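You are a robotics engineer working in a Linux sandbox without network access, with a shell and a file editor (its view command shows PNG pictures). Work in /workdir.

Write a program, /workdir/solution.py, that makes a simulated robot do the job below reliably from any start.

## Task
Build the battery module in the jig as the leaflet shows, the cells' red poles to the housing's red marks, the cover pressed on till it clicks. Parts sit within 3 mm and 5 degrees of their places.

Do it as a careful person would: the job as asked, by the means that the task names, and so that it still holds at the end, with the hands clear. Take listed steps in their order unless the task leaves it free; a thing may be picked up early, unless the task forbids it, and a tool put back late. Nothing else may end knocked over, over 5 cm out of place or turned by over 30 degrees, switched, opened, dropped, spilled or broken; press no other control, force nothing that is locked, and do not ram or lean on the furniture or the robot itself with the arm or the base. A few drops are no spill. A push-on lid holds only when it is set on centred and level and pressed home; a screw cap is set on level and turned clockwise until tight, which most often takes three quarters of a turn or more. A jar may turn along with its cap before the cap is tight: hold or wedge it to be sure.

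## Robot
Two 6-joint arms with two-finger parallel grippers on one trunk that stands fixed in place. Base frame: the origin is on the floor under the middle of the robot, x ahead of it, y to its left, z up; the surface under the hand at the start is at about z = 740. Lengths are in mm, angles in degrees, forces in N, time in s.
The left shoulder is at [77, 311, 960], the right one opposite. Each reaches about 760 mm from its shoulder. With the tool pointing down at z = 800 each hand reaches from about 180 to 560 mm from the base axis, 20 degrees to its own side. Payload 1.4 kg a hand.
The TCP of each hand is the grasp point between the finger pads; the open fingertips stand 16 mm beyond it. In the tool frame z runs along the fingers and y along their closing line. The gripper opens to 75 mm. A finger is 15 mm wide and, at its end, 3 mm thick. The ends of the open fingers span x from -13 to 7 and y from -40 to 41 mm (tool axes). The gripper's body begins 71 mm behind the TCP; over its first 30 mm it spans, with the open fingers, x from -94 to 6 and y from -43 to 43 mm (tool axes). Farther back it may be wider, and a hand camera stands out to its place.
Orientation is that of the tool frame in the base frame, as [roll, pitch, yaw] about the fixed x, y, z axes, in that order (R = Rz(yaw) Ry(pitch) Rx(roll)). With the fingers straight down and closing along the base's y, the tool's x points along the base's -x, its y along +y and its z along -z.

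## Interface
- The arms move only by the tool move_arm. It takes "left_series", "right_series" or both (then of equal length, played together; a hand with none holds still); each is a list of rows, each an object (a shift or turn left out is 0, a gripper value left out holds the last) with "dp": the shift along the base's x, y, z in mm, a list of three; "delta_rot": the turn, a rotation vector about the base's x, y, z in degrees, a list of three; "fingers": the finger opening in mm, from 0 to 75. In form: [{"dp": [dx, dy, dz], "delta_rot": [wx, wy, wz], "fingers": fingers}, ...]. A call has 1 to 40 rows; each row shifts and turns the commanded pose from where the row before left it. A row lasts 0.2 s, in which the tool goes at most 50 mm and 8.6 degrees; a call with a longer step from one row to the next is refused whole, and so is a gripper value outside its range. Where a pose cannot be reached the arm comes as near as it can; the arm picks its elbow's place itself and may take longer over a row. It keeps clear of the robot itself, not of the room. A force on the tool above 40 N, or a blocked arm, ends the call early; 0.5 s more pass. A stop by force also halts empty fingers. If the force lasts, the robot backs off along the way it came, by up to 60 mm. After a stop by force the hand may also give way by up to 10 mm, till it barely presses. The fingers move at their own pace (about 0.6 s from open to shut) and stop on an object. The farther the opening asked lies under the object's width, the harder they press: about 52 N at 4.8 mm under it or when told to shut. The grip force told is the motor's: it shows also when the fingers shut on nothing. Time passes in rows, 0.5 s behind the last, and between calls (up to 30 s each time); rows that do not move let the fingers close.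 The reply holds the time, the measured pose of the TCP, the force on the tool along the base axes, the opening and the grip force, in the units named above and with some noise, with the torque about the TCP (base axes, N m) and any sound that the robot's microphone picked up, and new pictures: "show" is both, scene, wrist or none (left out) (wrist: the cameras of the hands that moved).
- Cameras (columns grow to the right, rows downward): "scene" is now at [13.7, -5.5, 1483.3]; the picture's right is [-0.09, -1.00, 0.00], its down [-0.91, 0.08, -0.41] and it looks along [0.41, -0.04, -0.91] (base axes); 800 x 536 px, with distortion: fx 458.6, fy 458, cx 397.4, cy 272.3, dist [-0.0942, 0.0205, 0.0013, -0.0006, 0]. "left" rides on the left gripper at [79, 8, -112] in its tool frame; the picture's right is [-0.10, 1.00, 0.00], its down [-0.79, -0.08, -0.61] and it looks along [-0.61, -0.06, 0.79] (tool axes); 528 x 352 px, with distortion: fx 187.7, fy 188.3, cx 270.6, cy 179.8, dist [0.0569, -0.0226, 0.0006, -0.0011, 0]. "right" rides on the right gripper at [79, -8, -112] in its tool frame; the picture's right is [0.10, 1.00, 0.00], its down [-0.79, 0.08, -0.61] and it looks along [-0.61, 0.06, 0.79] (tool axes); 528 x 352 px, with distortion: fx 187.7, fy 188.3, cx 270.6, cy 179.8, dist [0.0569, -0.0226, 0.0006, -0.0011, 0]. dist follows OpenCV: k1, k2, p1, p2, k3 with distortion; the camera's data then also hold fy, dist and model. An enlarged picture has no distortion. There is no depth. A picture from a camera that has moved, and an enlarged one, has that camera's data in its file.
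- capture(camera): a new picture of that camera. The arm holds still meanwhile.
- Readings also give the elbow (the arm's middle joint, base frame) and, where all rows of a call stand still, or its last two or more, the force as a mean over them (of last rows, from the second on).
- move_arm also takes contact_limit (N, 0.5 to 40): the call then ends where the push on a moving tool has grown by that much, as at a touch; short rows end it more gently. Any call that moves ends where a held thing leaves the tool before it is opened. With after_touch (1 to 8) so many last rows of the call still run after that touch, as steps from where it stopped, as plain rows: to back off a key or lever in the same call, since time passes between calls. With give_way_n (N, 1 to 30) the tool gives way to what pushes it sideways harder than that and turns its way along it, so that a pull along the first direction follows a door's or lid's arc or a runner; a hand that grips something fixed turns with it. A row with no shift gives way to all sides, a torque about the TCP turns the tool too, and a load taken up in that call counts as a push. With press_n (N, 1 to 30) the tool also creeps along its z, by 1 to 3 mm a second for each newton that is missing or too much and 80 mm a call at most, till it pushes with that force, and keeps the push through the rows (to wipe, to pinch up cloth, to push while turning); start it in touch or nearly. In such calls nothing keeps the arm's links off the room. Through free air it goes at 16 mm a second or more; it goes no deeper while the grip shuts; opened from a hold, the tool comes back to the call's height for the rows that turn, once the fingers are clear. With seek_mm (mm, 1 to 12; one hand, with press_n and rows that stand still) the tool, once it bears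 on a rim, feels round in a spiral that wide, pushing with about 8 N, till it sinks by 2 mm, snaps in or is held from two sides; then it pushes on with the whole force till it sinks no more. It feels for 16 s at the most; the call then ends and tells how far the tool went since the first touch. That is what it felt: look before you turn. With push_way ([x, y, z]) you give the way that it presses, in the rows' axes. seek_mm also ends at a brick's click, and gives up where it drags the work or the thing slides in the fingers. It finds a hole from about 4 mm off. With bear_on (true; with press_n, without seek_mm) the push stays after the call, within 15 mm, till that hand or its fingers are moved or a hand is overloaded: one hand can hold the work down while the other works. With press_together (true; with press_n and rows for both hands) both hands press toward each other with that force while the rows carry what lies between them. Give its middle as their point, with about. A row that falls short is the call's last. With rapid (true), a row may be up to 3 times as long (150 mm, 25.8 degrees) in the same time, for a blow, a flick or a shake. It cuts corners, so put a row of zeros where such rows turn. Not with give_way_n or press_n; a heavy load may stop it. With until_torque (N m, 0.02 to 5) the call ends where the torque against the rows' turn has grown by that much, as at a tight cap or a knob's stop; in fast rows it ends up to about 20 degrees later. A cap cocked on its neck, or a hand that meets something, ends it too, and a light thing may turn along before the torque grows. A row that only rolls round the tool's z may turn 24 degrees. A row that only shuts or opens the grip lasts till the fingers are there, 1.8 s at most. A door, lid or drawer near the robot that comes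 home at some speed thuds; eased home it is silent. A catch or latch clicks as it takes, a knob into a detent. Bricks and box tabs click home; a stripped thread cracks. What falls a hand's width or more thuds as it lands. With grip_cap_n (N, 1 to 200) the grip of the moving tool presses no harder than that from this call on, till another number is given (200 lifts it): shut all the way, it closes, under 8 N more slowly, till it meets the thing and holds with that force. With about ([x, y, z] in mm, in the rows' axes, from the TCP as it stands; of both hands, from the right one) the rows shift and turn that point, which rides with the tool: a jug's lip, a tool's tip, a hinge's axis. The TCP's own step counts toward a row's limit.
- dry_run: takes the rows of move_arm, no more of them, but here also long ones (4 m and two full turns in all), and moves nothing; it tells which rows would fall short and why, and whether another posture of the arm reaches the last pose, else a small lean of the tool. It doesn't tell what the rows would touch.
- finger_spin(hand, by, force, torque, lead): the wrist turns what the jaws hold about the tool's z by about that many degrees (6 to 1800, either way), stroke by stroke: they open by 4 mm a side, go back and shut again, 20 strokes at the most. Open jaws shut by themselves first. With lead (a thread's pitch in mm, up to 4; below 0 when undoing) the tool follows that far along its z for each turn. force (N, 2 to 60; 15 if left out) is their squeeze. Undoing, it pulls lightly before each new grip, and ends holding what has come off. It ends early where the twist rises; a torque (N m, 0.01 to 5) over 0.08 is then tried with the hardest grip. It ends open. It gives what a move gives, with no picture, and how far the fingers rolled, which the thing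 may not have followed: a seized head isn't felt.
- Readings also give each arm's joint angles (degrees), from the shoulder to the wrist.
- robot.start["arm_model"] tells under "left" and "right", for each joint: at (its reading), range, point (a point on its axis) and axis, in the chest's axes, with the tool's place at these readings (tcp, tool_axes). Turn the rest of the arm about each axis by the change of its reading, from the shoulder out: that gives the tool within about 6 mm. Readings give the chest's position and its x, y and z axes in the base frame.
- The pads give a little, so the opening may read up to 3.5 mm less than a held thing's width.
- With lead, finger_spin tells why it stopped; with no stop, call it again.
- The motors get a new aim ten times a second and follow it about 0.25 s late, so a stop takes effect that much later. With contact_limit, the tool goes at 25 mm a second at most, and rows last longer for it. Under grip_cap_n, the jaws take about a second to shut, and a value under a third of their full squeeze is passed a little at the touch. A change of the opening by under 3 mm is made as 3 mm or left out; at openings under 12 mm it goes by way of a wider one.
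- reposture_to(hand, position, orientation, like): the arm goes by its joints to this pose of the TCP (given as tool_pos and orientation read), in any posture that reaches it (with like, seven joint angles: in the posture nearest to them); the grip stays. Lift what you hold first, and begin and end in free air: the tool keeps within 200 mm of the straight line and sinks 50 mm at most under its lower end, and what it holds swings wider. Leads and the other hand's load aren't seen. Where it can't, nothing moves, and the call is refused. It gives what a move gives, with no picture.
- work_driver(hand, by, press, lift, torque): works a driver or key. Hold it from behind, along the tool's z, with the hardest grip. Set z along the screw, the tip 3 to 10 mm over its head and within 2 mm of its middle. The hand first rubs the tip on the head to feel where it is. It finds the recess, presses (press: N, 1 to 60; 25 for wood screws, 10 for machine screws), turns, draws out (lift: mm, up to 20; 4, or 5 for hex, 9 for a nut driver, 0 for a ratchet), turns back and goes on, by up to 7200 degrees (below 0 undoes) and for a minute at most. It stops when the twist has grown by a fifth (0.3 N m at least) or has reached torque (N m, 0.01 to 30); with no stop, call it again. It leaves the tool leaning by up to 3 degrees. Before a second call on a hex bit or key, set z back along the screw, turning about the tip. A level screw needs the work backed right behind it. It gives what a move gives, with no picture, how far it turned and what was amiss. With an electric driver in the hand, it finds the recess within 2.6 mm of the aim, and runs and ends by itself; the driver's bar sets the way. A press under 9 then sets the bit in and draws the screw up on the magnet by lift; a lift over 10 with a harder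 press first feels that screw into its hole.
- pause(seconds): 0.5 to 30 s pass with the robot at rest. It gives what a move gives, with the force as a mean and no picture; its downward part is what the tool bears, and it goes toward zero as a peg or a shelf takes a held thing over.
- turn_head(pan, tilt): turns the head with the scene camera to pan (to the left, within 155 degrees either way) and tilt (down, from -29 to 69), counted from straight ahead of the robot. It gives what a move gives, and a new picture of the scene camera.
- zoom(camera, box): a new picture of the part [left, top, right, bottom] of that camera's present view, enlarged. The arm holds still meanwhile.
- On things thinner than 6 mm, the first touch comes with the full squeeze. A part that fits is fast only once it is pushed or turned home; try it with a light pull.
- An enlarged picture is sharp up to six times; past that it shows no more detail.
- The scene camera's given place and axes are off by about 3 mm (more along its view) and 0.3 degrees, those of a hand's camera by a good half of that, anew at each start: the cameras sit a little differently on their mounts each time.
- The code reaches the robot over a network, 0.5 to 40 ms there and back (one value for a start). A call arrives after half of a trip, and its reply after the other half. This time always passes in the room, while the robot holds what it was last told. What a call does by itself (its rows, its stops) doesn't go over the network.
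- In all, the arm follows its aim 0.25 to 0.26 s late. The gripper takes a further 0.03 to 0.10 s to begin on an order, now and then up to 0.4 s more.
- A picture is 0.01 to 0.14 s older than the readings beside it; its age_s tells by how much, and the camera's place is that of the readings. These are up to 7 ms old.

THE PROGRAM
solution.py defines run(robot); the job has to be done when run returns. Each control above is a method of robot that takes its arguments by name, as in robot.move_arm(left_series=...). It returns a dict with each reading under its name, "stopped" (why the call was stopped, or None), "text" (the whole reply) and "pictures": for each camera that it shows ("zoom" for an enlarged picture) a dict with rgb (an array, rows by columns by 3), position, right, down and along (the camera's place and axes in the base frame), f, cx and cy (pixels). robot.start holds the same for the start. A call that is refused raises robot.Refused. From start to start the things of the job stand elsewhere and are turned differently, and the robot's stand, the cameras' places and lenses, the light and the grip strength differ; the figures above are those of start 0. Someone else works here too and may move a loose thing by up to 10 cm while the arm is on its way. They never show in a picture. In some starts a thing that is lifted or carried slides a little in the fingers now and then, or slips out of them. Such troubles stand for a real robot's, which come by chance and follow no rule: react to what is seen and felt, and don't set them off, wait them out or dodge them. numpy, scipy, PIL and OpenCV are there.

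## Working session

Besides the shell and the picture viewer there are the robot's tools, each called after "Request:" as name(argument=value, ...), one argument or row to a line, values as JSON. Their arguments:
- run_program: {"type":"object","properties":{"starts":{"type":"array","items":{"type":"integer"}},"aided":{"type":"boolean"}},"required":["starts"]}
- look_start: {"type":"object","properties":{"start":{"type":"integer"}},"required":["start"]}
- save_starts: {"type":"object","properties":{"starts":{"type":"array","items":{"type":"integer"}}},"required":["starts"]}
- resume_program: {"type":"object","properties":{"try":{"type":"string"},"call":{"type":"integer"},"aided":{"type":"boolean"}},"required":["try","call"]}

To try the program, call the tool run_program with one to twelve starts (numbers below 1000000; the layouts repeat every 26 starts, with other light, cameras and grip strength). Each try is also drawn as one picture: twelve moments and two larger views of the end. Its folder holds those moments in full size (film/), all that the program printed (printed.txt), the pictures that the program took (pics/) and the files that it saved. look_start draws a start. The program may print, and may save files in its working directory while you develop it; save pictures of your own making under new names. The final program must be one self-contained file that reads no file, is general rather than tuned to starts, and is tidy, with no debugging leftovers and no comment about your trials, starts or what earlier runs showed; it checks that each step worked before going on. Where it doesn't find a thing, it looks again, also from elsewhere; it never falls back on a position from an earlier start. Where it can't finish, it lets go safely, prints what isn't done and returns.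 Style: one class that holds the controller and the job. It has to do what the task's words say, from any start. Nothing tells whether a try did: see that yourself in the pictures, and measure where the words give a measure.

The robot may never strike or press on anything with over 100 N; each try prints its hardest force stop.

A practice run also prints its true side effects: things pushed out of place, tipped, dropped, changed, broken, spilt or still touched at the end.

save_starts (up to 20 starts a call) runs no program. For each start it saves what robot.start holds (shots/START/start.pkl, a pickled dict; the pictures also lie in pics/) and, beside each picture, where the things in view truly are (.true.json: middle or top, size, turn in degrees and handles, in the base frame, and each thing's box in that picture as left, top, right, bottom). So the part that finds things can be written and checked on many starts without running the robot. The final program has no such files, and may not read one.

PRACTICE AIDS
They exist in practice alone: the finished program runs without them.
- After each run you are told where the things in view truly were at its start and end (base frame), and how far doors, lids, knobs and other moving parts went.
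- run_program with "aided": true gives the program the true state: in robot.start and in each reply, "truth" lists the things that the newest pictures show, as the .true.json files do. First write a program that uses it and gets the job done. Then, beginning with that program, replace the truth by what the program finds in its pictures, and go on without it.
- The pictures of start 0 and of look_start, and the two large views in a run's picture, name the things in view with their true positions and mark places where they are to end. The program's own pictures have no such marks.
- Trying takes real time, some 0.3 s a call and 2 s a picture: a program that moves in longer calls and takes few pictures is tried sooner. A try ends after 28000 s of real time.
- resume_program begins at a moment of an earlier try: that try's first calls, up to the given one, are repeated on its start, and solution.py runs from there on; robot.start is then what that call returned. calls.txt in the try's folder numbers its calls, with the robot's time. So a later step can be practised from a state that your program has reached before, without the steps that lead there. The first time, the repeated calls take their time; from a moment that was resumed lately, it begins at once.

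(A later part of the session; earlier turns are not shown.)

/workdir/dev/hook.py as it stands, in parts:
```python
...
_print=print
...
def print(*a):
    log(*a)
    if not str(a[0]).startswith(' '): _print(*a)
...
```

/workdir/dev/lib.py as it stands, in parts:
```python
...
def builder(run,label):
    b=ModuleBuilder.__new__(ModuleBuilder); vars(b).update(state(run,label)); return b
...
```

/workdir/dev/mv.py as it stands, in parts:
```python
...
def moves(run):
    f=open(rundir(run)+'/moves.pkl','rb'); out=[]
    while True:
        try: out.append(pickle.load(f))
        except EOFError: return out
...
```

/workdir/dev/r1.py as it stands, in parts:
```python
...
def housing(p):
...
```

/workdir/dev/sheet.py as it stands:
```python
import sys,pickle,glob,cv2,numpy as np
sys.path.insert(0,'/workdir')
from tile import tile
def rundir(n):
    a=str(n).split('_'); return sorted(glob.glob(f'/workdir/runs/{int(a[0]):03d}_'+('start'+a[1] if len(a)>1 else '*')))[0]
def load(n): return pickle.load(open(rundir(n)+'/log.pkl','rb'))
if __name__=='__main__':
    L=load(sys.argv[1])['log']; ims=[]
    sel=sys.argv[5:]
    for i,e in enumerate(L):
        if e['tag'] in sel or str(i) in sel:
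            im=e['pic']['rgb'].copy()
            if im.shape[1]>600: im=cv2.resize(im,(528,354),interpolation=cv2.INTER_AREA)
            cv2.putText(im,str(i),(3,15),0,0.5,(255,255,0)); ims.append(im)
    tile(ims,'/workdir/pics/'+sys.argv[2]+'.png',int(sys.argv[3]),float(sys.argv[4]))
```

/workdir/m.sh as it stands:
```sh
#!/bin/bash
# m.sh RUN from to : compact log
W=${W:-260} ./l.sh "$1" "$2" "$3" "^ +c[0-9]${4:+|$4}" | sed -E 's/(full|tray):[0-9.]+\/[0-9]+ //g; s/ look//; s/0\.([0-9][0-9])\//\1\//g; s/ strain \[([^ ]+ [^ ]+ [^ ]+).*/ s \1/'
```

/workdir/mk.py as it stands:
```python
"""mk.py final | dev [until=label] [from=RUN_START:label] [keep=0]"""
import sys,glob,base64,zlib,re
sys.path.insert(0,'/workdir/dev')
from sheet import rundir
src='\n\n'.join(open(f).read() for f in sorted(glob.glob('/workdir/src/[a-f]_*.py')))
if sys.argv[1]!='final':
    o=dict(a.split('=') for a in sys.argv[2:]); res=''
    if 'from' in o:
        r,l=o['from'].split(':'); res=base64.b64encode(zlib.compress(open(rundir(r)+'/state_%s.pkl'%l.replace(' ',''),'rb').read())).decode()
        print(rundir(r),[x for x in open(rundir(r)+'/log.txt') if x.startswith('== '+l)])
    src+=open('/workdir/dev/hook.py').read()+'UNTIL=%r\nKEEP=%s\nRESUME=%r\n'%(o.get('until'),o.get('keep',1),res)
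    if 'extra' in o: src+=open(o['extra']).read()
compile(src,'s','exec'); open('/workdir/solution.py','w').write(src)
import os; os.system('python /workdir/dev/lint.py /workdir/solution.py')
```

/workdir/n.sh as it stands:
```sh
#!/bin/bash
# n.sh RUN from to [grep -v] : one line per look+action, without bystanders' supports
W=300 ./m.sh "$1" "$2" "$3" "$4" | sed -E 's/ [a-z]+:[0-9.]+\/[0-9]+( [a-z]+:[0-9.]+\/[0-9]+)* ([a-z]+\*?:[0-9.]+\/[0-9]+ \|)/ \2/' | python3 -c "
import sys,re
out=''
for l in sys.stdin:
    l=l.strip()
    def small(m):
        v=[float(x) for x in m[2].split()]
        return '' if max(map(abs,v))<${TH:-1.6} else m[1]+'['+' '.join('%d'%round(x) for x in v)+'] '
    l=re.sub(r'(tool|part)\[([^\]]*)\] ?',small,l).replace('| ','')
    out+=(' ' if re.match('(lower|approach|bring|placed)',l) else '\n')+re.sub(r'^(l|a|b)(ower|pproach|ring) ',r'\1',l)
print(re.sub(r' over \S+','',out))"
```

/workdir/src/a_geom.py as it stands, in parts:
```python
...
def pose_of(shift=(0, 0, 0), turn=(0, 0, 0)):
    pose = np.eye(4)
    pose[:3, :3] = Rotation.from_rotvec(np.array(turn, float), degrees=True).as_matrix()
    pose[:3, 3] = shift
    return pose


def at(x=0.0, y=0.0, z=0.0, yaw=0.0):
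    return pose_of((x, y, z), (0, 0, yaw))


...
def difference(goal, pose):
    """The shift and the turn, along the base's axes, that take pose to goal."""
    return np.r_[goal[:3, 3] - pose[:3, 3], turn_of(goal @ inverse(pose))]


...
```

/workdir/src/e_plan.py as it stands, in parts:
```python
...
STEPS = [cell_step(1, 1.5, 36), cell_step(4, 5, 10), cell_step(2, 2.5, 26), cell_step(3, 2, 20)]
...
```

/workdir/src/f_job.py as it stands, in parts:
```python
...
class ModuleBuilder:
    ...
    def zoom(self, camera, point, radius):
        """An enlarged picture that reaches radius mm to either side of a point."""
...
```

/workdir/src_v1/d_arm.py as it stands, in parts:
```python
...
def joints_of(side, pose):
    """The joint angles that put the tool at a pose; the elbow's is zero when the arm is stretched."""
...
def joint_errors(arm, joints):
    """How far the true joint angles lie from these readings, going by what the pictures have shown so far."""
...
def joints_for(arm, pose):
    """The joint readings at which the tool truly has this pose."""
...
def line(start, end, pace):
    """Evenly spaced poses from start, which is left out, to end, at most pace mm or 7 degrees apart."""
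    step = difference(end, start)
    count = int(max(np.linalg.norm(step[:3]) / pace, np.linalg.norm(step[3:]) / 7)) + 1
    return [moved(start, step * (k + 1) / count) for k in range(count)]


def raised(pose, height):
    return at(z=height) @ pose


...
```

```bash
cd /workdir; ./n.sh 26_7 'cell 2' 'cell 3' '^ +(has|examine)' | cut -c1-200 | head -125
```

```text
== cell 2 call 469 t 564
#140 choose [396.3 188.2 740.1 0.3 -0.4 -4.5] left merit 14.5 q [18 27.9 98.2 50 14.2 -76.1] FERRY [362.8 -95.6 740 0 0 30 ] 0.5s
#141 d14 cell:96/244 tool[0 -6 4 1 -2 0] T[-1 -2 -0 -0 0.] a[-0.8 6.5 -83 -1 1.5 -0 ] [0 0 0.]
#142 d4 cell:95/166 tool[0 -2 -1 0 0 0] T[-1 -2 -0 -0 0.] a[-1.5 2.7 -47.3 -0.3 0.9 0.6] [1.5 0.7 -1.9]
#143 d4 cell:96/168 T[-1 -2 -0 -0 0.] a[-2.3 0.6 -47.1 0.3 0.5 0.2] [2.5 -0.2 -1.4]
#144 d4 cell:80/157 T[-1 -2 -0 0 0.] a[1.5 -1.4 -6.4 0.2 -0.4 0.2] [-2.8 0.5 0.8]
#145 d4 cell:82/159 T[-1 -2 -0 -0 0.] a[0.8 -0.6 -1 0.1 -0.5 0.3] [-3.1 -0.8 1.2]
#146 d8 cell*:81/125 T[-1 -2 -1 -1 1.]
#147 d12 cell*:85/187 tool[-5 -6 -1 0 0 0] T[-3 2 0 -1 0.] b[11.6 4.2 0 0 -0.4 0.7] [0 0 0.] l[11.4 3.7 -25 0 -0.4 0.7] s 0 0 0
#148 d3 cell*:83/226 T[-2 -0 1 0 0.] l[2.3 4.3 -19.8 0.3 -0.4 -0.4] s 0.5 -1.4 -0.6
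#149 d3 cell*:83/227 T[-2 -0 2 -0 1.] l[0.5 1.2 -15.1 0.1 -0.6 -0.8] s 0.4 -0.4 0.1
#150 d3 cell*:81/224 T[-1 -2 3 0 1.] l[0.3 -0.6 -9.7 -0.3 -0.2 -0.2] s 0.2 -0.1 -0.2
#151 d3 cell*:83/227 T[-3 -1 2 0 1.] l[1.8 -2.4 -2.7 -0.1 -0.7 -0.2] s -0.5 0.8 -1.4
#152 d3 cell*:83/224 T[-2 -1 1 0 0.] l[-1.9 1.9 -4.8 0.3 0 -0.2] s 1.2 -0.8 1.6
#153 d3 cell*:85/224 T[-2 -0 2 0 0.] l[0.1 -0.5 -2.6 0.2 -0.2 -0.2] s 0 -0.3 0.4
#154 d3 cell*:84/225 T[-2 -1 2 0 0.] l[-0.3 -0.1 -2.1 0.1 -0.1 -0.2] s 0.3 -0.1 1.5
#155 d3 cell*:84/227 T[-2 -1 1 0 0.] l[-0.8 0.2 -1.8 0.1 -0 -0.2] s 0.4 -0.3 2.7
#156 choose [365.1 -97.8 740 0 -0 30.3] right merit 14.3 q [39.3 32 89.2 63.1 -25.7 100 ] 0.0s
#157 d14 cell:97/232 tool[-2 1 2 0 0 0] part[1 2 2 0 0 -1] T[-2 -0 1 0 0.] a[4.4 -3.2 -63.8 -0.5 -1.2 -1.9] [0 0 0.]
#158 d4 cell:96/165 T[-3 -0 1 0 0.] a[2.1 -0.1 -35.9 -0.1 0.2 -0.4] [-0.1 -0.7 -0.5]
#159 d4 cell:89/148 T[-3 -1 0 0 0.] a[0.8 1.5 -5.4 -0.5 0.4 -0.1] [-0.7 -1.1 0.3]
#160 d4 cell:89/149 T[-2 -1 0 0 0.] a[0.9 1.7 -0.1 -0.4 0.3 -0.2] [-1 -1.6 -0.2]
#161 d8 cell*:92/116 T[-2 -1 1 0 0.]
#162 d12 cell*:85/168 tool[1 0 3 0 0 0] T[-2 -0 1 -1 1.] b[3.5 6.9 -0.5 0.6 -1 2.2] [0 0 0.]
#163 d5 cell*:91/136 tool[0 -2 0 0 0 0] T[-1 0 1 -0 1.] b[-1.1 3.8 0.5 0.2 -0.1 0 ] [1.6 0.1 -0.4]
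#164 d5 cell*:88/136 T[-2 -0 0 0 1.] b[-0.9 1.4 0.5 0.2 0.1 -0.4] [2.1 0.1 -0.7]
#165 d5 cell*:90/122 tool[0 3 0 0 0 0] T[-2 -1 1 -0 1.] b[-2.4 -4.6 0.1 -0.4 0.7 0.1] [1.6 1.5 -0.3]
#166 d5 cell*:89/122 T[-1 0 0 -0 1.] b[-1.8 -2.3 -0.5 -0.2 0.3 0 ] [2.8 2.5 0.7]
#167 d5 cell*:91/124 T[-1 0 0 -0 1.] b[-0.7 -1 0.5 0 0.1 -0 ] [2.7 2.7 0 ]
#168 d5 cell*:94/119 tool[2 0 -3 0 1 0] T[-1 0 1 0 1.] b[-1 -0.1 2.2 0.1 -0.7 -0.3] [0.4 0 0.8]
#169 d5 cell*:53/123 tool[5 2 3 1 -1 0] T[6 4 10 0 1.] b[-4.8 -2.4 -8.5 -2 2.6 0.4] [-2.7 -1.6 3 ] l[-5.5 1.3 -62.5 -2 2.6 0.3] s 0 0 0
#170 d3 cell*:83/176 tool[-7 -7 -10 -1 2 0] T[-1 -0 0 1 0.] l[8.1 7.5 -43.8 -0.5 -0.2 -0 ] s 0.1 0.3 -1.4
#171 d3 cell*:84/171 tool[-5 -3 -6 0 0 0] T[-1 0 1 0 1.] l[5.6 4.7 -41 -0.7 0.3 -0.4] s -0.7 -1.3 -1.4
#172 d3 cell*:85/184 tool[-3 -1 0 0 0 0] T[-3 0 3 -0 3.] l[1.3 1.3 -40.4 -1.4 1.7 -0.2] s -0.5 -1.6 -3.7
#173 d3 UNSEEN cell*:54/141 T[9 7 18 -0 3.] l[-13.3 -5.4 -41.3 -2.8 5 -0.2] s 11.6 3.3 1.1
#174 d3 cell*:59/180 tool[4 4 8 1 -2 0] T[7 3 11 -0 3.] l[-8.5 -3.2 -46.6 -1.7 3.6 -0.2] s 0 0 0
#175 d3 UNSEEN cell*:48/125 T[26 17 44 0 3.] l[-34 -14.7 -58.3 -5.1 10.1 -0.2] s 29.8 12.1 21.5
#176 d3 cell*:76/148 tool[8 1 2 0 0 0] T[-3 -0 -10 -1 5.] l[-15.8 -5.2 -49.9 -1.8 2.9 1.1] s 0 0 0
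#177 d3 UNSEEN cell*:46/134 T[29 17 36 0 3.] l[-34.6 -10.8 -54.5 -3.7 8.7 -0.3] s 31.9 10.1 18.5
#178 d3 cell*:73/172 tool[2 2 4 0 -1 0] T[-4 -1 -9 -1 5.] l[-11.4 -1 -54.4 -1 2.7 0.6] s 0 0 0
cell 2: the right arm stopped in row 4 (right hand): the arm was blocked; the commanded pose is now the measured one
#179 d12 cell*:80/199 tool[-23 -21 -16 -3 4 1] part[7 0 -2 0 6 -1] T[-8 -5 1 0 15.] b[52.7 44.1 19.7 10.6 -10.4 -1.7] [0 0 0.] l[52.5 44.4 -5.3 10.6 -10.4 -1.8] s 0 0 0
#180 d3 UNSEEN cell*:52/197 T[-21 -16 -16 1 10.] l[-1.7 0.3 4.3 8.5 -7.9 -1.5] s 14 9.6 -5
#181 d3 UNSEEN cell*:60/216 T[-21 -17 -15 -0 10.] l[-8.4 -0.2 6.8 9.3 -8.4 -0.7] s 14 8 -5.3
#182 d3 UNSEEN cell*:61/209 T[-22 -17 -16 1 9.] l[-14.3 -1.5 8 9.3 -8.3 -0.4] s 12.3 7.8 -5.3
#183 d3 UNSEEN cell*:60/207 T[-21 -16 -16 0 9.] l[-19 -1.4 9 8.9 -8.1 0.1] s 11.1 6 -5.1
#184 d3 UNSEEN cell*:58/201 T[-21 -16 -17 0 8.] l[-24.4 -2 10.3 8.5 -7.7 0 ] s 11.5 6.7 -5.3
#185 d3 UNSEEN cell*:55/193 T[-22 -15 -17 1 7.] l[-31 -2 11.1 8 -6.9 0.3] s 12.4 5.9 -4.6
#186 d3 UNSEEN cell*:57/190 T[-22 -14 -18 1 7.] l[-36.1 0.4 13.2 7.9 -6.6 0.3] s 11.3 3.9 -5.6
#187 d3 UNSEEN cell*:59/189 T[-22 -15 -18 1 7.] l[-40.7 -1.9 15.1 7.2 -6.7 0.4] s 11.3 5.3 -6.4
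#188 d3 UNSEEN cell*:59/183 T[-21 -15 -18 0 6.] l[-41 -1 16.5 6.7 -6.9 0 ] s 7.1 5.1 -7
#189 d3 UNSEEN cell*:60/185 T[-21 -15 -18 0 6.] l[-40.9 -0.6 17.1 6 -6.8 0.1] s 6.5 5.4 -6.6
#190 d3 UNSEEN cell*:61/184 T[-22 -15 -19 0 5.] l[-40.7 -0.8 17.8 5.2 -6.3 -0.3] s 6.2 5.6 -6.3
#191 d3 UNSEEN cell*:59/178 T[-21 -15 -19 0 4.] l[-40.5 -0.4 18.4 4.8 -6 -0.3] s 6.1 5.7 -5.7
#192 d3 UNSEEN cell*:61/179 T[-22 -15 -20 1 3.] l[-40.5 -0.4 19.1 4.2 -5.4 -0.5] s 6.1 6.1 -5.3
#193 d3 UNSEEN cell*:60/173 T[-23 -15 -21 1 3.] l[-40 -1 19.9 3.8 -5 -0.5] s 5.8 6.8 -4.9
#194 d3 UNSEEN cell*:62/172 T[-22 -15 -21 0 2.] l[-39.6 -0.7 20.3 3.3 -4.3 -0.4] s 5.7 6.1 -4.3
#195 d3 UNSEEN cell*:62/167 T[-23 -15 -22 0 1.] l[-39.4 -1.1 21 2.7 -3.8 -0.1] s 6.2 6.3 -3.9
#196 d3 UNSEEN cell*:60/163 T[-23 -15 -22 0 1.] l[-39.2 -1.5 21.2 2.5 -3.8 -0.1] s 6.4 6.9 -3
#197 d3 UNSEEN cell*:61/167 T[-24 -15 -23 0 1.] l[-38.5 -1.9 22 1.9 -3.3 -0.2] s 5.5 6.3 -2.9
#198 d3 UNSEEN cell*:66/166 T[-25 -15 -23 0 1.] l[-38.2 -1.9 22.3 1.7 -3.1 -0.2] s 6.4 6.8 -2.4
#199 d3 UNSEEN cell*:63/162 T[-25 -15 -23 0 1.] l[-37.8 -2 22.5 1.8 -3.2 -0.1] s 6.4 6.8 -1.6
#200 d3 UNSEEN cell*:65/167 T[-25 -14 -23 1 1.] l[-37.4 -2.3 22.9 1.9 -3.2 -0 ] s 6.4 7.4 -1.2
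#201 d3 UNSEEN cell*:60/158 T[-25 -15 -24 1 2.] l[-37.5 -2.3 23.2 2.7 -3.6 0.1] s 7.4 7.7 -0.8
#202 d3 UNSEEN cell*:64/158 T[-26 -15 -24 1 3.] l[-37 -2.5 23.4 3.3 -4.1 0.1] s 7 7.8 -0.3
#203 d3 UNSEEN cell*:42/159 T[-25 -14 -25 0 4.] l[-38.2 -3.8 24 3.8 -4 0.8] s 7.6 8.1 0
#204 d3 UNSEEN cell*:48/140 part[6 1 -7 -1 9 0] T[-25 -15 -25 2 7.] l[-36 -0.6 22.4 10.2 -8.5 0.1] s 8.9 9.6 0.4
#205 d3 UNSEEN cell*:24/139 T[-24 -13 -26 2 10.] l[-38.3 -4.9 23.1 9.4 -7.4 0.1] s 8.2 10.9 0.7
#206 d3 UNSEEN cell*:50/155 part[6 0 -9 0 8 0] T[-26 -16 -25 1 16.] l[-36.2 -1.7 21.3 15.6 -10.7 0.7] s 9.4 11.7 0.3
#207 d3 UNSEEN cell*:31/138 T[-24 -14 -26 2 21.] l[-40.4 -7.5 21.9 16 -9.7 0.2] s 9.3 12.7 -0.2
#208 d3 UNSEEN cell*:36/108 T[-22 -13 -25 2 26.] l[-44.3 -11.4 22.6 16.4 -9.6 -0.4] s 9.9 10.6 -1
#209 d3 UNSEEN cell*:27/101 T[-21 -12 -26 2 30.] l[-46.4 -15.2 23.6 15.7 -9.4 -0.2] s 8.4 10.2 -2
#210 d3 UNSEEN cell*:15/102 T[-20 -11 -28 3 33.] l[-48.2 -18.3 26 15.6 -8.9 -0.2] s 8.1 10 -2.7
#211 d3 UNSEEN cell*:15/98 T[-20 -11 -29 3 36.] l[-49.1 -21.4 28.5 14.8 -8.9 -0 ] s 7.8 9.5 -4
#212 d3 UNSEEN cell*:14/96 T[-20 -10 -30 3 38.] l[-50 -23.2 29.2 14.5 -8.5 -0 ] s 7.3 8.2 -4.2
#213 d3 UNSEEN cell*:12/99 T[-20 -9 -29 3 39.] l[-50.7 -25.4 30.2 13.8 -7.9 0 ] s 6.8 8.5 -4.7
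#214 d3 UNSEEN cell*:21/114 T[-21 -11 -30 4 41.] l[-50.7 -26 31.1 12.7 -7.7 0.4] s 7 8 -4.9
#215 d3 UNSEEN cell*:27/107 T[-20 -11 -30 4 43.] l[-52.8 -26.7 31.7 12.8 -6.5 -0.5] s 8 7.4 -5.3
#216 d3 UNSEEN cell*:15/85 T[-18 -11 -30 4 44.] l[-54 -28.3 32.6 12 -6.5 0.3] s 7.2 7.8 -5.5
#217 d3 UNSEEN cell*:12/96 T[-18 -11 -31 5 45.] l[-55.3 -28.7 33.4 11.8 -6 0.3] s 7.6 6.5 -5.7
#218 d3 UNSEEN cell*:11/91 T[-17 -11 -31 5 46.] l[-56.9 -30.3 34.5 11.1 -5.5 0.3] s 7.6 7.6 -6.2
#219 d3 UNSEEN cell*:09/92 T[-17 -11 -31 5 47.] l[-57.8 -31.4 35.1 10.7 -5.1 0.1] s 7.1 7.4 -6
#220 d3 UNSEEN cell*:10/97 T[-17 -10 -31 6 49.] l[-58.8 -33.3 36.2 10 -4.6 0 ] s 7 8.1 -6.6
#221 d3 UNSEEN cell*:10/96 T[-17 -10 -32 6 50.] l[-59.6 -35 37 9.6 -3.8 0.2] s 7.3 7.9 -6.9
#222 d3 UNSEEN cell*:29/102 T[-18 -10 -32 7 52.] l[-60.2 -35.5 38.3 8.6 -3.3 -0.5] s 7.1 7.9 -7.3
#223 d3 UNSEEN cell*:30/97 T[-17 -11 -33 7 52.] l[-61 -35.9 38.6 8.6 -3.1 -0.6] s 6.9 7.2 -6.8
#224 d3 UNSEEN cell*:29/98 T[-17 -9 -33 9 53.]
#225 d3 UNSEEN cell*:30/97 part[-2 1 1 1 1 0] T[-15 -7 -33 7 56.] l[-63.8 -43.2 40.9 9.5 -3.2 0.9] s 0 0 0
#226 d3 UNSEEN cell*:21/96 T[-15 -6 -32 8 54.] l[-64.3 -45 38.7 7.8 -1.5 0.2] s 5.5 6.4 1.9
#227 d3 UNSEEN cell*:22/97 T[-14 -5 -32 7 54.] l[-65 -45.6 38.9 7.6 -1.1 0.3] s 6.2 6.5 2.7
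#228 stock 20 pictures
#229 choose [482.3 212.7 740 0.3 -0.4 5.9] left merit 14.5 q [11.3 42 74.4 58.8 13.9 -72.2] FERRY [362.4 -94.9 740 0 0 30 ] 0.5s
#230 d14 cell:98/267 tool[-5 2 -1 0 -1 0] part[-2 0 1 0 0 0] T[-3 -3 1 -0 0.] a[3.4 -1.8 -75.9 -0.9 0.2 -1 ] [0 0 0.]
#231 d4 cell:96/162 T[-3 -3 0 0 0.] a[1.4 -0.4 -48.3 0.1 0.3 1.3] [-0.2 0.8 -1.5]
#232 d4 cell:88/158 tool[1 2 -1 0 0 0] T[-3 -3 0 0 0.] a[-3 -1 -5.2 0.3 0.1 0.5] [2.5 -1.1 -0.2]
#233 d4 cell:87/154 T[-3 -3 0 0 0.] a[-0.7 -1.3 -2.1 0.2 -0.2 0.5] [2 -0.2 -1.5]
#234 d4 cell:86/153 T[-3 -3 -0 0 0.] a[-1.3 -1.2 -1.7 0.3 -0 0.2] [2.5 -0.3 -0.7]
#235 d4 cell:88/159 T[-3 -3 -0 0 0.] a[-1.5 -1.1 -1 0.3 0.1 0.3] [3.2 -0.2 -0.2]
#236 d8 cell*:87/122 tool[-1 0 -3 -1 0 0] T[-2 -2 -1 -0 0.]
#237 d12 cell*:86/188 T[-3 1 1 1 1.] b[1.2 -0.2 1.7 -0.3 -0.1 0.4] [0 0 0.] l[1.6 -0.7 -23.3 -0.3 -0.1 0.5] s 0 0 0
#238 d3 cell*:89/209 tool[-2 -1 0 0 0 0] T[-2 -1 2 0 1.] l[1.1 1.2 -18.2 -0 -0 0.8] s 0.5 -0.1 -0.2
#239 d3 cell*:87/208 T[-1 0 2 -0 0.] l[-0.5 0.4 -13.3 0.3 0 0.3] s 0.5 0 -0.1
#240 d3 cell*:83/207 T[-2 -1 2 0 1.] l[0.5 0.2 -9.6 -0 -0.4 -0.1] s 0.4 -0.1 0
#241 d3 cell*:84/213 T[-2 -0 3 0 1.] l[0.6 -0.3 -7.2 -0.1 -0.6 0 ] s 0.1 -0.2 0.3
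#242 d3 cell*:83/224 T[-2 0 3 0 1.] l[0.9 -0.8 -4.1 -0.1 -0.6 -0.1] s -0.5 -0 0
#243 d3 cell*:82/222 T[-2 -1 2 0 1.] l[0.5 -0.2 -2.4 -0.1 -0.4 -0.1] s -0.3 0.2 0.1
#244 d3 cell*:84/214 T[-2 -0 2 0 1.] l[-0.1 0.4 -2.1 -0.2 -0.5 -0.1] s 0.1 0.1 0.3
#245 d3 cell*:83/219 T[-2 -0 2 0 1.] l[0.1 0.3 -2.3 -0.2 -0.4 -0.1] s 0 -0.2 1.8
#246 d3 cell*:87/211 T[-2 -0 2 0 1.] l[0.2 0.3 -2.4 -0.1 -0.4 -0.2] s -0.6 -0.5 3
#247 choose [363.2 -96.5 740 -0 0 30.3] right merit 14.3 q [39.6 31.9 89.4 63.2 -25.6 100.3] 0.0s
#248 d14 cell:97/218 part[0 1 2 0 0 0] T[-3 -0 1 1 0.] a[6.4 -4 -63.8 -0.2 -1.4 -0.6] [0 0 0.]
#249 d4 cell:95/159 T[-3 -0 1 1 0.] a[0.1 0.1 -35.7 -0.2 0.7 -0.1] [2 -0.8 -1 ]
#250 d4 cell:85/147 T[-2 -1 0 1 0.] a[0.1 1.4 -4.6 -0 0.2 0.2] [0.2 -1.4 -0.5]
#251 d4 cell:87/149 T[-2 -1 0 1 0.] a[-0.6 1.2 0.2 -0.1 0.3 -0 ] [0.5 -1.1 -0.8]
#252 d8 cell*:91/112 T[-2 -1 0 1 0.]
#253 d12 cell*:73/161 tool[0 0 2 0 -1 0] T[-4 -0 -0 -1 1.] b[5.5 6.3 0.1 0.7 -0.8 1.6] [0 0 0.]
#254 d5 cell*:90/128 T[-2 0 1 -0 1.] b[-4.8 0.9 -2 -0.5 1 0.3] [4.6 2.2 0.4]
#255 d5 cell*:89/117 tool[0 2 -1 0 0 0] T[-2 1 0 0 1.] b[-3.3 -3.8 1.5 -0.3 0.5 -0.4] [2.6 1.4 -0.6]
#256 d5 cell*:92/126 T[-1 -0 0 0 1.] b[0.3 -0.8 1.5 0.1 -0.4 -0.5] [2.2 1.6 -1.1]
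#257 d5 cell*:93/112 tool[1 0 -3 0 1 0] T[-1 0 0 -0 1.] b[-0 0.9 0.6 0.2 -1.1 -0 ] [0.7 -0.8 2 ]
#258 d5 cell*:80/118 T[0 0 4 -0 2.] b[1.3 1.6 -1 -1 1.8 0.1] [-2.6 -1.6 0.9] l[0.8 5.1 -55 -1 1.8 -0.2] s 0 0 0
#259 d3 cell*:85/163 tool[-3 -5 -7 -1 1 0] T[-2 -1 0 -1 1.] l[4.6 6.5 -40.8 -0.6 0.9 0.4] s -0.1 -0.5 -2.1
#260 d3 cell*:79/174 tool[-3 -1 -2 0 0 0] T[-1 -1 0 -0 2.] l[1.6 -0.1 -39.6 -1 1.6 0 ] s 0.7 1.9 -1.9
#261 d3 cell*:84/172 tool[-2 0 0 0 0 0] T[-2 -0 0 -0 2.] l[0.8 -0.5 -38.8 -1 1.7 -0.3] s 1.4 2.1 -1.9
```

```bash
cd /workdir; grep -n "#16[6-9] \|#17[0-9] " runs/026_start7/log.txt | cut -c1-20 | tr '\n' ' '; cat dev/mv.py; sed -n '575,625p' runs/026_start7/log.txt | grep " c[0-9]" | cut -c1-200
```

```text
577:      #166 d5  f 580:      #167 d5  f 583:      #168 d5  f 586:      #169 d5  f 590:      #170 d3  f 593:      #171 d3  f 596:      #172 d3  f 599:      #173 d3 UN 602:      #174 d3  f 605:      #175 d3 UN 608:      #176 d3  f 611:      #177 d3 UN 614:      #178 d3  f 619:      #179 d12   from lib import *
def moves(run):
    f=open(rundir(run)+'/moves.pkl','rb'); out=[]
    while True:
        try: out.append(pickle.load(f))
        except EOFError: return out
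if __name__=='__main__':
    M=moves(sys.argv[1]); prev={}
    for m in M:
        a=joints_of(m['side'],m['aims'][-1]); r=joints_of(m['side'],m['read'])
        if int(sys.argv[2])<=m['n']<=int(sys.argv[3]) and m['side'] in prev:
            f=lambda v:' '.join('%5.2f'%x for x in v)
            print(m['n'],m['who'][1][:5],len(m['aims']),'d',f(a-prev[m['side']]),'| lag',f(r-a))
        prev[m['side']]=a
    print(a)
     c540 follow nudge r 2 [461.8 -48.  875.4] F [-8.8 -3.1 -3.6] w 53.5 52.9 
     c543 follow nudge r 1 [460.6 -49.3 874.3] F [2.4 1.4 0.1] w 53.5 52.4 
     c546 follow glide r 4 [489.6 -48.9 873.1] F [-11.3  -3.8  -4.7] w 53.5 53.4 
     c549 follow glide r 5 [518.2 -49.9 871.7] F [-0.1  0.8  0.3] w 53.5 53.0 
     c552 follow nudge r 3 [515.2 -47.4 863.3] F [-10.1  -4.9  -3.3] w 53.5 52.7 
     c555 follow nudge r 3 [519.8 -43.3 861.8] F [ 4.8  2.9 -1.5] w 53.5 53.3 
     c558 follow nudge r 2 [523.6 -40.7 858.5] F [ 7.4  2.7 -3. ] w 53.5 53.0 
     c561 follow nudge r 1 [536.1 -34.9 861.8] F [ 5.6  1.6 -1.8] w 53.5 52.9 
     c564 follow nudge r 3 [525.8 -41.2 855. ] F [ 7.2  3.5 -2.8] w 53.5 53.2  right hand out of reach, approached as far as the arm can: row 3 (row 3: the arm can't take that pose from this posture; 
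     c567 follow nudge r 3 [549.2 -31.5 874.2] F [-1.6 -1.9 14.3] w 53.5 53.1 
     c570 follow nudge r 11 [524.1 -41.8 853.5] F [ 4.3  2.7 -3.6] w 53.5 52.5  right hand out of reach, approached as far as the arm can: row 4 (row 4: the arm can't take that pose from this posture;
     c573 follow nudge r 4 [545.2 -35.  868.6] F [-2.2 -2.7  4.5] w 53.5 52.3 
     c576 follow nudge r 11 [518.4 -46.7 855.2] F [ 5.   2.5 -3.6] w 53.5 53.1  right hand out of reach, approached as far as the arm can: row 4 (row 4: joint 4 at its end (1 is at the shoulder); shor
     c579 follow nudge r 4 [550.1 -28.1 905.9] F [-7.8 -5.6  7.6] w 53.5 53.2 stopped in row 4 (right hand): the arm was blocked; the commanded pose is now the measured one stops so far: 1 stopped in 
     c580 follow travel r 16 [347.7 -32.1 826. ] F [-6.5 -3.  21.7] w 54.0 52.8  stops so far: 1
     c583 follow nudge r 17 [400.6  10.1 819.3] F [-6.5 -4.1 -1. ] w 53.5 52.9  stops so far: 1
     c586 follow nudge r 3 [408.1  11.4 816.7] F [-6.2 -3.9 -1.4] w 53.5 52.9  stops so far: 1
```

```bash
cd /workdir/dev; python - <<'E'
from mv import *
for m in moves('26_7'):
    if 540<=m['n']<=580:
        a=joints_of('right',m['aims'][-1]); r=joints_of('right',m['read'])
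        print(m['n'],m['clock'],len(m['aims']),'aim',m['aims'][-1][:3,3].round(1),a[1:4].round(1),'read',m['read'][:3,3].round(1),r[1:4].round(1),m['q'],m['F'])
E
```

```text
540 411.7 2 aim [459.  -50.5 874.7] [45.1 51.5 76.1] read [461.8 -48.  875.4] [44.9 51.7 75. ] [28.7, 44.8, 0.0, 65.6, 61.2, 67.1, -64.2] [-8.8, -3.1, -3.6]
543 412.8 1 aim [457.9 -52.  874.3] [44.9 51.8 76.2] read [460.6 -49.3 874.3] [44.8 52.  75. ] [28.6, 44.7, 0.0, 65.9, 61.2, 67.1, -64.3] [2.4, 1.4, 0.1]
546 414.6 4 aim [489.2 -48.9 872.3] [53.6 36.7 82.7] read [489.6 -48.9 873.1] [53.3 37.  82.4] [26.9, 53.3, 0.0, 50.8, 68.7, 66.5, -66.2] [-11.3, -3.8, -4.7]
549 416.5 5 aim [520.9 -48.3 868.7] [62.4 21.1 87.8] read [518.2 -49.9 871.7] [63.3 18.6 90.4] [25.2, 63.1, 0.0, 32.7, 76.4, 65.7, -67.1] [-0.1, 0.8, 0.3]
552 418.9 3 aim [514.8 -48.1 866.8] [63.8 18.7 90.6] read [515.2 -47.4 863.3] [64.  19.1 90. ] [25.6, 63.9, 0.0, 32.9, 76.3, 65.7, -67.1] [-10.1, -4.9, -3.3]
555 420.6 3 aim [520.5 -42.  863.2] [68.1 11.1 93.3] read [519.8 -43.3 861.8] [67.3 13.  92.5] [25.7, 67.2, 0.0, 26.9, 78.7, 65.7, -67.1] [4.8, 2.9, -1.5]
558 422.1 2 aim [524.1 -39.1 862.2] [69.4  8.7 93.5] read [523.6 -40.7 858.5] [69.3  9.9 93. ] [25.8, 69.5, 0.0, 23.2, 79.5, 65.7, -67.0] [7.4, 2.7, -3.0]
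561 423.2 1 aim [524.5 -38.2 860.7] [67.7 12.6 90.9] read [536.1 -34.9 861.8] [67.2 13.5 87.8] [25.9, 67.2, 0.0, 27.4, 73.9, 66.1, -67.3] [5.6, 1.6, -1.8]
564 425.2 3 aim [530.7 -40.3 859.8] [74.1  0.  97.9] read [525.8 -41.2 855. ] [70.7  7.7 93.8] [25.9, 70.4, 0.0, 22.2, 79.7, 66.3, -67.2] [7.2, 3.5, -2.8]
567 427.5 3 aim [519.4 -43.6 852.7] [64.5 20.6 87.1] read [549.2 -31.5 874.2] [62.7 20.3 80.6] [25.7, 62.6, 0.0, 34.2, 66.8, 66.4, -67.6] [-1.6, -1.9, 14.3]
570 429.6 11 aim [543.8 -36.9 869.4] [73.6  0.  99.5] read [524.1 -41.8 853.5] [72.6  4.3 96. ] [25.8, 72.4, 0.0, 18.4, 82.2, 66.1, -67.0] [4.3, 2.7, -3.6]
573 432.1 4 aim [513.3 -45.1 850.1] [65.5 19.2 89.5] read [545.2 -35.  868.6] [63.3 20.  82. ] [25.8, 63.3, 0.0, 33.7, 68.3, 67.1, -68.1] [-2.2, -2.7, 4.5]
576 434.4 11 aim [539.8 -40.4 863.7] [ 74.2   0.  100.9] read [518.4 -46.7 855.2] [72.1  4.9 97.7] [25.7, 72.2, 0.0, 18.3, 84.1, 66.5, -67.8] [5.0, 2.5, -3.6]
579 437.3 4 aim [509.2 -48.3 850.1] [61.9 26.1 85.9] read [550.1 -28.1 905.9] [57.2 24.7 77.9] [25.4, 57.2, 0.0, 38.5, 64.1, 64.2, -68.2] [-7.8, -5.6, 7.6]
580 441.1 16 aim [365.5 -22.4 829.7] [29.  89.6 41.6] read [347.7 -32.1 826. ] [28.7 90.3 45.3] [41.5, 28.7, 0.0, 104.2, 31.5, 80.8, -22.8] [-6.5, -3.0, 21.7]
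```

```bash
cd /workdir; grep -n "cell 3:" runs/026_start7/log.txt | cut -c1-80; sed -n '1270,1330p' runs/026_start7/log.txt | grep -v "^ *has\|examine" | sed -E 's/ +/ /g' | cut -c1-190 | tail -42
```

```text
930:cell 3: a cell is no longer where it was seen
1150:cell 3: the right arm stopped in row 2 (right hand): the arm was blocked; t
1319:cell 3: the right arm stopped in row 2 (right hand): the force on the tool 
1321:cell 3: the right arm stopped in row 12 (right hand): the force on the tool
1323:cell 3: the right arm stopped in row 3 (right hand): the force on the tool 
1325:cell 3: the right arm stopped in row 1 (right hand): the force on the tool 
 bring [-1.2 0.1 -0.1 0.2 -0.2 -0.1] [ 0.2 -0.1 1.8]
 c1199 follow glide r 5 [517.3 -73.5 864.5] F [ 8.7 4.4 -1.5] w 53.5 53.5 stops so far: 2
 #366 d5 full:0.93/417 hous:0.91/312 cell:0.79/155 cell:0.75/150 cell:0.56/172 tray:0.13/63 cell*:0.69/116 | tool[10.1 4.1 8.3 1.3 -2. -0.2] T[ 8. 4. 13. -0. 1.] 
 bring [-10.3 -4.1 -7.1 -1.7 3.1 0.7] [-3. -1.8 -3.6]
 lower [-10.4 -4.7 -61.1 -1.7 3.1 0.8] over 21.1 strain [ 0. 0. 0. -0. -0. 0.] [8.7, 4.4, -1.5]
 c1202 follow nudge r 3 [513.6 -73.3 862.3] F [-6.1 -1.5 -3.2] w 53.5 53.1 stops so far: 2
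 #367 d3 full:0.89/260 hous:0.81/277 cell:0.59/144 cell:0.73/150 cell:0.35/96 cell*:0.67/123 | tool[-13.4 0.7 -3.1 -0.2 0.9 -0.2] T[-2. 8. 12. -1. 0.] 
 lower [ 10. -4.8 -52.2 -1.4 1.9 0.5] over 12.2 strain [ 1.2 1.3 1.1 0.3 -0.4 0. ] [-6.1, -1.5, -3.2]
 c1205 follow nudge r 4 [520.6 -76.1 857.8] F [5.4 3. 0.9] w 53.5 53.0 stops so far: 2
 #368 d3 full:0.94/322 hous:0.92/297 cell:0.66/151 cell:0.76/154 cell:0.73/70 cell*:0.82/142 | tool[ -1.5 -6.7 -12. -0.9 1.7 0.3] T[-4. -1. 6. -1. 1.] 
 lower [ 2.3 4.1 -40.8 -1.4 0.9 -0.1] over 0.8 strain [0.6 1.7 0.5 0.9 0. 0.1] [5.4, 3.0, 0.9]
 c1208 follow nudge r 2 [531.1 -69. 860. ] F [-7.4 -2.8 -1.1] w 53.5 53.2 stops so far: 2
 #369 d3 full:0.82/289 hous:0.87/293 cell:0.68/155 cell:0.75/158 cell:0.72/54 tray:0.07/40 cell*:0.71/122 | tool[ -6.9 -11.8 -5.6 0.5 1.9 0.3] T[-1. -5. 1. -1. 1.] 
 lower [ -1.2 7.4 -36.2 -2.6 1.4 -0.7] over -3.8 strain [ 9.9 5.7 3.7 2.1 -2.6 0.6] [-7.4, -2.8, -1.1]
 c1211 follow nudge r 4 [517.8 -68.3 850.3] F [ 4.7 0.9 -3.8] w 53.5 52.8 stops so far: 2
 #370 d3 UNSEEN cell*:0.58/133 | T[-16. -11. -15. -0. 4.] 
 lower [ 7.6 5.3 -35.5 -0.2 -1.3 -1. ] over -4.5 strain [-7.2 -3.1 -5.1 0.1 1.3 1.1] [4.7, 0.9, -3.8]
 c1214 follow nudge r 2 [530.2 -62. 852.6] F [ 4.7 1.1 -3.4] w 53.5 53.4 stops so far: 2
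 #371 d3 full:0.95/296 hous:0.85/298 cell:0.68/118 cell:0.68/183 cell:0.78/70 tray:0.00/19 cell*:0.82/109 | tool[ -9.2 -0.2 -10.7 -1.3 0.4 -0.7] T[-2. -0. 0. -1. 2.] 
 lower [ 0.3 -0.5 -27.4 -0. 1.3 -0.6] over -12.6 strain [ 7. 0.9 -1.8 0.8 -1.2 1.4] [4.7, 1.1, -3.4]
 c1217 follow nudge r 3 [544.6 -57.7 859.3] F [-3.1 -2.2 4. ] w 53.5 52.9 stops so far: 2
 #372 d3 full:0.85/323 hous:0.82/295 cell:0.55/110 cell:0.49/184 cell:0.54/46 tray:0.06/27 cell*:0.69/107 | tool[-12.5 -5. -2.6 -1.2 0.4 0.2] T[-2. 0. 13. -0. 2.] 
 lower [ -2. 0.7 -26.6 -0.5 4.4 0.1] over -13.4 strain [20.4 6.2 11.7 1.9 -5.4 1.3] [-3.1, -2.2, 4.0]
 c1220 follow nudge r 6 [525.3 -66.8 847.7] F [ 7.8 2.4 -2.9] w 53.5 52.8 right hand out of reach, approached as far as the arm can: row 3 (row 3: the arm can't take that pose from this post
 #373 d3 UNSEEN cell*:0.53/140 | T[-18. -9. 0. -1. 2.] 
 lower [ 18.5 9.5 -21.5 1.1 -0.7 0.3] over -18.5 strain [ 0. 0. 0. -0. -0. 0.] [7.8, 2.4, -2.9]
 c1223 follow nudge r 3 [533.4 -58.6 850. ] F [-1.5 -1.3 0.6] w 53.5 53.1 stops so far: 2
 #374 d3 full:0.97/403 hous:0.88/301 cell:0.66/98 cell:0.68/197 cell:0.67/68 tray:0.17/31 cell*:0.89/109 | tool[ 2.7 0.2 -13.3 0. 2.7 -0.4] T[-2. -1. 4. -1. 2.] 
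 lower [ -0.1 -4. -16.4 -0.2 -0.8 0.5] over -23.6 strain [ 2.7 2.8 3.3 0.7 -1.5 0.1] [-1.5, -1.3, 0.6]
 c1226 follow nudge r 2 [552.4 -50.3 899.1] F [-2.1 -2.8 12.8] w 53.8 52.7 stopped in row 2 (right hand): the force on the tool passed its limit at 44 N (the readings are from after the stop
cell 3: the right arm stopped in row 2 (right hand): the force on the tool passed its limit at 44 N (the readings are from after the stop); the commanded pose is now the measured one
 c1227 follow travel r 17 [562.8 -24.5 967.9] F [6.8 1. 1.4] w 54.0 52.7 stopped in row 12 (right hand): the force on the tool passed its limit at 47 N (the readings are from after the stop)
cell 3: the right arm stopped in row 12 (right hand): the force on the tool passed its limit at 47 N (the readings are from after the stop); the commanded pose is now the measured one
 c1228 follow travel r 15 [541.3 -37.6 888.8] F [ 8.5 10.3 36. ] w 53.8 53.1 stopped in row 3 (right hand): the force on the tool passed its limit at 40 N (the readings are from after the st
cell 3: the right arm stopped in row 3 (right hand): the force on the tool passed its limit at 40 N (the readings are from after the stop); the commanded pose is now the measured one
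 c1229 follow travel r 18 [547.5 -44.6 872. ] F [-300.4 -214.4 -39.2] w 54.0 52.8 stopped in row 1 (right hand): the force on the tool passed its limit at 88 N (the readings are from after t
cell 3: the right arm stopped in row 1 (right hand): the force on the tool passed its limit at 88 N (the readings are from after the stop); the commanded pose is now the measured one
Not done: cell 3, separator 1, separator 2, separator 3, frame, board, bar 1, bar 3, bar 2, red pillar, black pillar, cover
 c1230 follow travel r 19 [523.6 -51.3 950. ] F [ 7.3 -2. -6.1] w 53.5 52.9 right hand out of reach, approached as far as the arm can: row 7 (row 7: joint 4, 5 at its end (1 is at the should
 #375 d12 full:0.42/36 hous:0.89/34 cell:0.43/19 cell:0.60/90 tray:0.79/73 cell*:0.09/62 | tool[-6.2 8.8 18.2 1.1 -5.3 -0.2] part[ 0.4 -0.2 -0.6 -0.7 -0.7 0.7] T[ -2. -9. -2. -76. 61.] 
 bring [-179.7 114.5 -170.2 96.1 33. -21.4] [0. 0. 0.]
 lower [-179.8 114.8 -195.2 96.1 33. -21.4] over 195.2 strain [ 0. 0. 0. -0. 0. 0.] [7.3, -2.0, -6.1]
```

```bash
cd /workdir/dev; python - <<'E'
from mv import *
for m in moves('26_7'):
    if 1193<=m['n']<=1230:
        a=joints_of('right',m['aims'][-1]); r=joints_of('right',m['read'])
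        print(m['n'],m['clock'],len(m['aims']),'aim',a[1:4].round(1),'read',r[1:4].round(1),m['F'],m['T'])
for r,l in (('26_7','cell4'),('26_3','separator1'),('26_9','separator1'),('26_11','separator1')):
    b=builder(r,l); a=b.arms['right']
    for s in STEPS[:4]:
        o=[]
        for z in (54,40,0):
            p=raised(b.housing.pose@s.place,z)@s.grips[0].pose; o+=[joints_of('right',p)[2],joints_for(a,p)[2]]
        print(r,s.label,np.round(o),joint_errors(a,joints_for(a,p)).round(1))
E
```

```text
1193 914.7 2 aim [44.2 52.7 77.6] read [45.  51.6 78.4] [6.1, 2.4, -1.2] [-0.05, 0.02, -0.01]
1196 916.5 4 aim [53.2 36.8 85.4] read [52.2 38.4 84.2] [-10.5, -4.9, -2.6] [-0.06, -0.09, -0.06]
1199 918.5 5 aim [62.3 20.8 90.8] read [64.5 17.4 93.8] [8.7, 4.4, -1.5] [-0.11, 0.08, -0.09]
1202 920.9 3 aim [62.6 22.1 92.1] read [62.  22.7 90.9] [-6.1, -1.5, -3.2] [-0.04, -0.05, -0.04]
1205 923.6 4 aim [66.5 14.9 95.1] read [66.5 14.9 94.9] [5.4, 3.0, 0.9] [-0.08, 0.05, -0.07]
1208 925.1 2 aim [66.6 15.  94.4] read [65.5 16.5 91. ] [-7.4, -2.8, -1.1] [0.07, -0.12, -0.01]
1211 927.9 4 aim [ 74.3   0.  101.5] read [71.8  6.1 99.5] [4.7, 0.9, -3.8] [-0.05, 0.15, 0.08]
1214 929.7 2 aim [70.3  8.1 96.5] read [72.3  4.5 97.1] [4.7, 1.1, -3.4] [0.02, 0.0, 0.02]
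1217 931.5 3 aim [68.3 13.7 92.6] read [67.7 12.5 89.2] [-3.1, -2.2, 4.0] [-0.04, -0.03, -0.02]
1220 934.0 6 aim [ 74.7   0.  100.4] read [71.3  7.7 96.5] [7.8, 2.4, -2.9] [-0.08, -0.05, 0.02]
1223 936.0 3 aim [75.3  0.  99.5] read [74.9  0.  98.2] [-1.5, -1.3, 0.6] [0.01, -0.05, 0.01]
1226 938.1 2 aim [71.8  7.2 95.5] read [69.7  0.  95.3] [-2.1, -2.8, 12.8] [0.08, -0.18, -0.07]
1227 941.0 17 aim [35.  76.6 57.2] read [58.2 11.6 82.3] [6.8, 1.0, 1.4] [-0.05, -0.05, -0.15]
1228 952.1 15 aim [32.7 80.6 49.1] read [71.6  0.  94.6] [8.5, 10.3, 36.0] [0.38, 0.9, 0.02]
1229 953.7 18 aim [32.7 80.6 49.1] read [71.9  6.8 89.3] [-300.4, -214.4, -39.2] [0.71, 2.18, -0.64]
1230 966.0 19 aim [32.7 80.6 49.1] read [78.  15.8 93.7] [7.3, -2.0, -6.1] [0.93, -0.97, 0.03]
26_7 cell 1 [40. 20. 42. 23. 48. 31.] [  0.8 -10.1  17.2 -12.8  -1.2   5.8]
26_7 cell 4 [ 19. -11.  24.  -5.  33.   7.] [  1.5 -17.3  26.8 -17.6  -2.6   5.5]
26_7 cell 2 [31.  6. 34. 10. 41. 20.] [  1.2 -13.4  21.9 -15.2  -2.    5.9]
26_7 cell 3 [29.  3. 33.  8. 40. 17.] [  1.2 -14.4  23.1 -15.8  -2.2   5.9]
26_3 cell 1 [43. 36. 45. 39. 51. 45.] [ 1.4 -3.1  6.  -4.1 -2.1  0.2]
26_3 cell 4 [25. 16. 29. 20. 37. 30.] [ 1.6 -4.   7.6 -4.6 -1.8  0.5]
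26_3 cell 2 [35. 27. 38. 30. 44. 38.] [ 1.4 -3.5  6.7 -4.3 -2.   0.4]
26_3 cell 3 [33. 25. 37. 29. 43. 37.] [ 1.5 -3.5  6.7 -4.3 -1.9  0.5]
26_9 cell 1 [40. 47. 42. 49. 48. 54.] [-1.1  4.1 -6.4  6.9  0.5 -2.3]
26_9 cell 4 [19. 30. 24. 34. 33. 43.] [-1.   5.5 -9.2  8.1  0.3 -1.8]
26_9 cell 2 [31. 40. 34. 43. 41. 49.] [-1.   4.8 -7.7  7.5  0.4 -2.1]
26_9 cell 3 [29. 39. 33. 42. 40. 48.] [-1.   5.  -8.1  7.6  0.3 -2. ]
26_11 cell 1 [45. 43. 47. 45. 52. 50.] [-0.8 -0.4  1.5  1.8 -1.5  1.7]
26_11 cell 4 [28. 26. 32. 30. 39. 37.] [-0.9 -0.8  2.   1.1 -1.6  2.1]
26_11 cell 2 [37. 35. 40. 38. 46. 44.] [-0.9 -0.6  1.7  1.5 -1.6  1.9]
26_11 cell 3 [36. 34. 39. 37. 45. 43.] [-0.9 -0.6  1.8  1.4 -1.6  1.9]
```

```bash
cd /workdir; cat > dev/x_osc.py <<'E'
def run(robot):
    r=robot.start; out=[]
    def rd(r): return pose_of(r['right_tool_pos'],Rotation.from_euler('xyz',r['right_orientation'],degrees=True).as_rotvec(degrees=True))
    aim=[rd(r)]
    def go(poses):
        P=[aim[0]]+poses; rows=[{'dp':difference(b,a)[:3].tolist(),'delta_rot':difference(b,a)[3:].tolist()} for a,b in zip(P,P[1:])]
        aim[0]=P[-1]; r=robot.move_arm(right_series=rows)
        if r['stopped']: print(r['stopped']); aim[0]=rd(r)
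        return r
    go(line(aim[0],raised(aim[0],70),15)); base=aim[0].copy()
    def q(e):
        xs=np.arange(-30,120,.05); es=[joints_of('right',at(x=x)@base)[2] for x in xs[::20]]
        return at(x=np.interp(-e,-np.array(es),xs[::20]))@base
    Q={e:q(e) for e in range(6,42)}
    for e0,e1,rows in ((40,30,4),(30,26,2),(26,22,2),(22,18,2),(18,14,2),(14,10,2),(10,14,2),(14,22,2),(22,36,4),(36,21,5),(21,36,4),(36,21,15)):
        if not out: go(line(aim[0],Q[e0],8))
        r=go([Q[int(round(e))] for e in np.linspace(e0,e1,rows+1)[1:]]); L=[]
        for k in range(9):
            z=robot.zoom(camera='right',box=[132,88,396,264]); t=z['truth']; t=t['things'] if isinstance(t,dict) else t
            c=max((x for x in t if 'cell' in x['name'] and 'centre' in x),key=lambda x:x['centre'][2]); p=z['pictures']['zoom']
            L.append(np.r_[c['centre'],np.array(p['position'])+140*np.array(p['along'])]); time.sleep(.2)
        L=np.array(L); out.append(L)
        _print((e0,e1,rows),'read %.0f'%joints_of('right',rd(r))[2],r['right_ft_force'],'last',(L[-1,:3]-aim[0][:3,3]).round(0))
        for n,k in (('Tx',0),('Tz',2),('Rx',3),('Rz',5)):
            if np.ptp(L[:,k])>1.5: _print('  ',n,(L[:,k]-L[-1,k]).round(0))
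E
python mk.py dev extra=dev/x_osc.py; grep -n "^ *54[2-4]" runs/026_start7/calls.txt | cut -c1-120
```

```text
542:542 411.8 s zoom
543:543 412.8 s move_arm
544:544 412.8 s zoom
```

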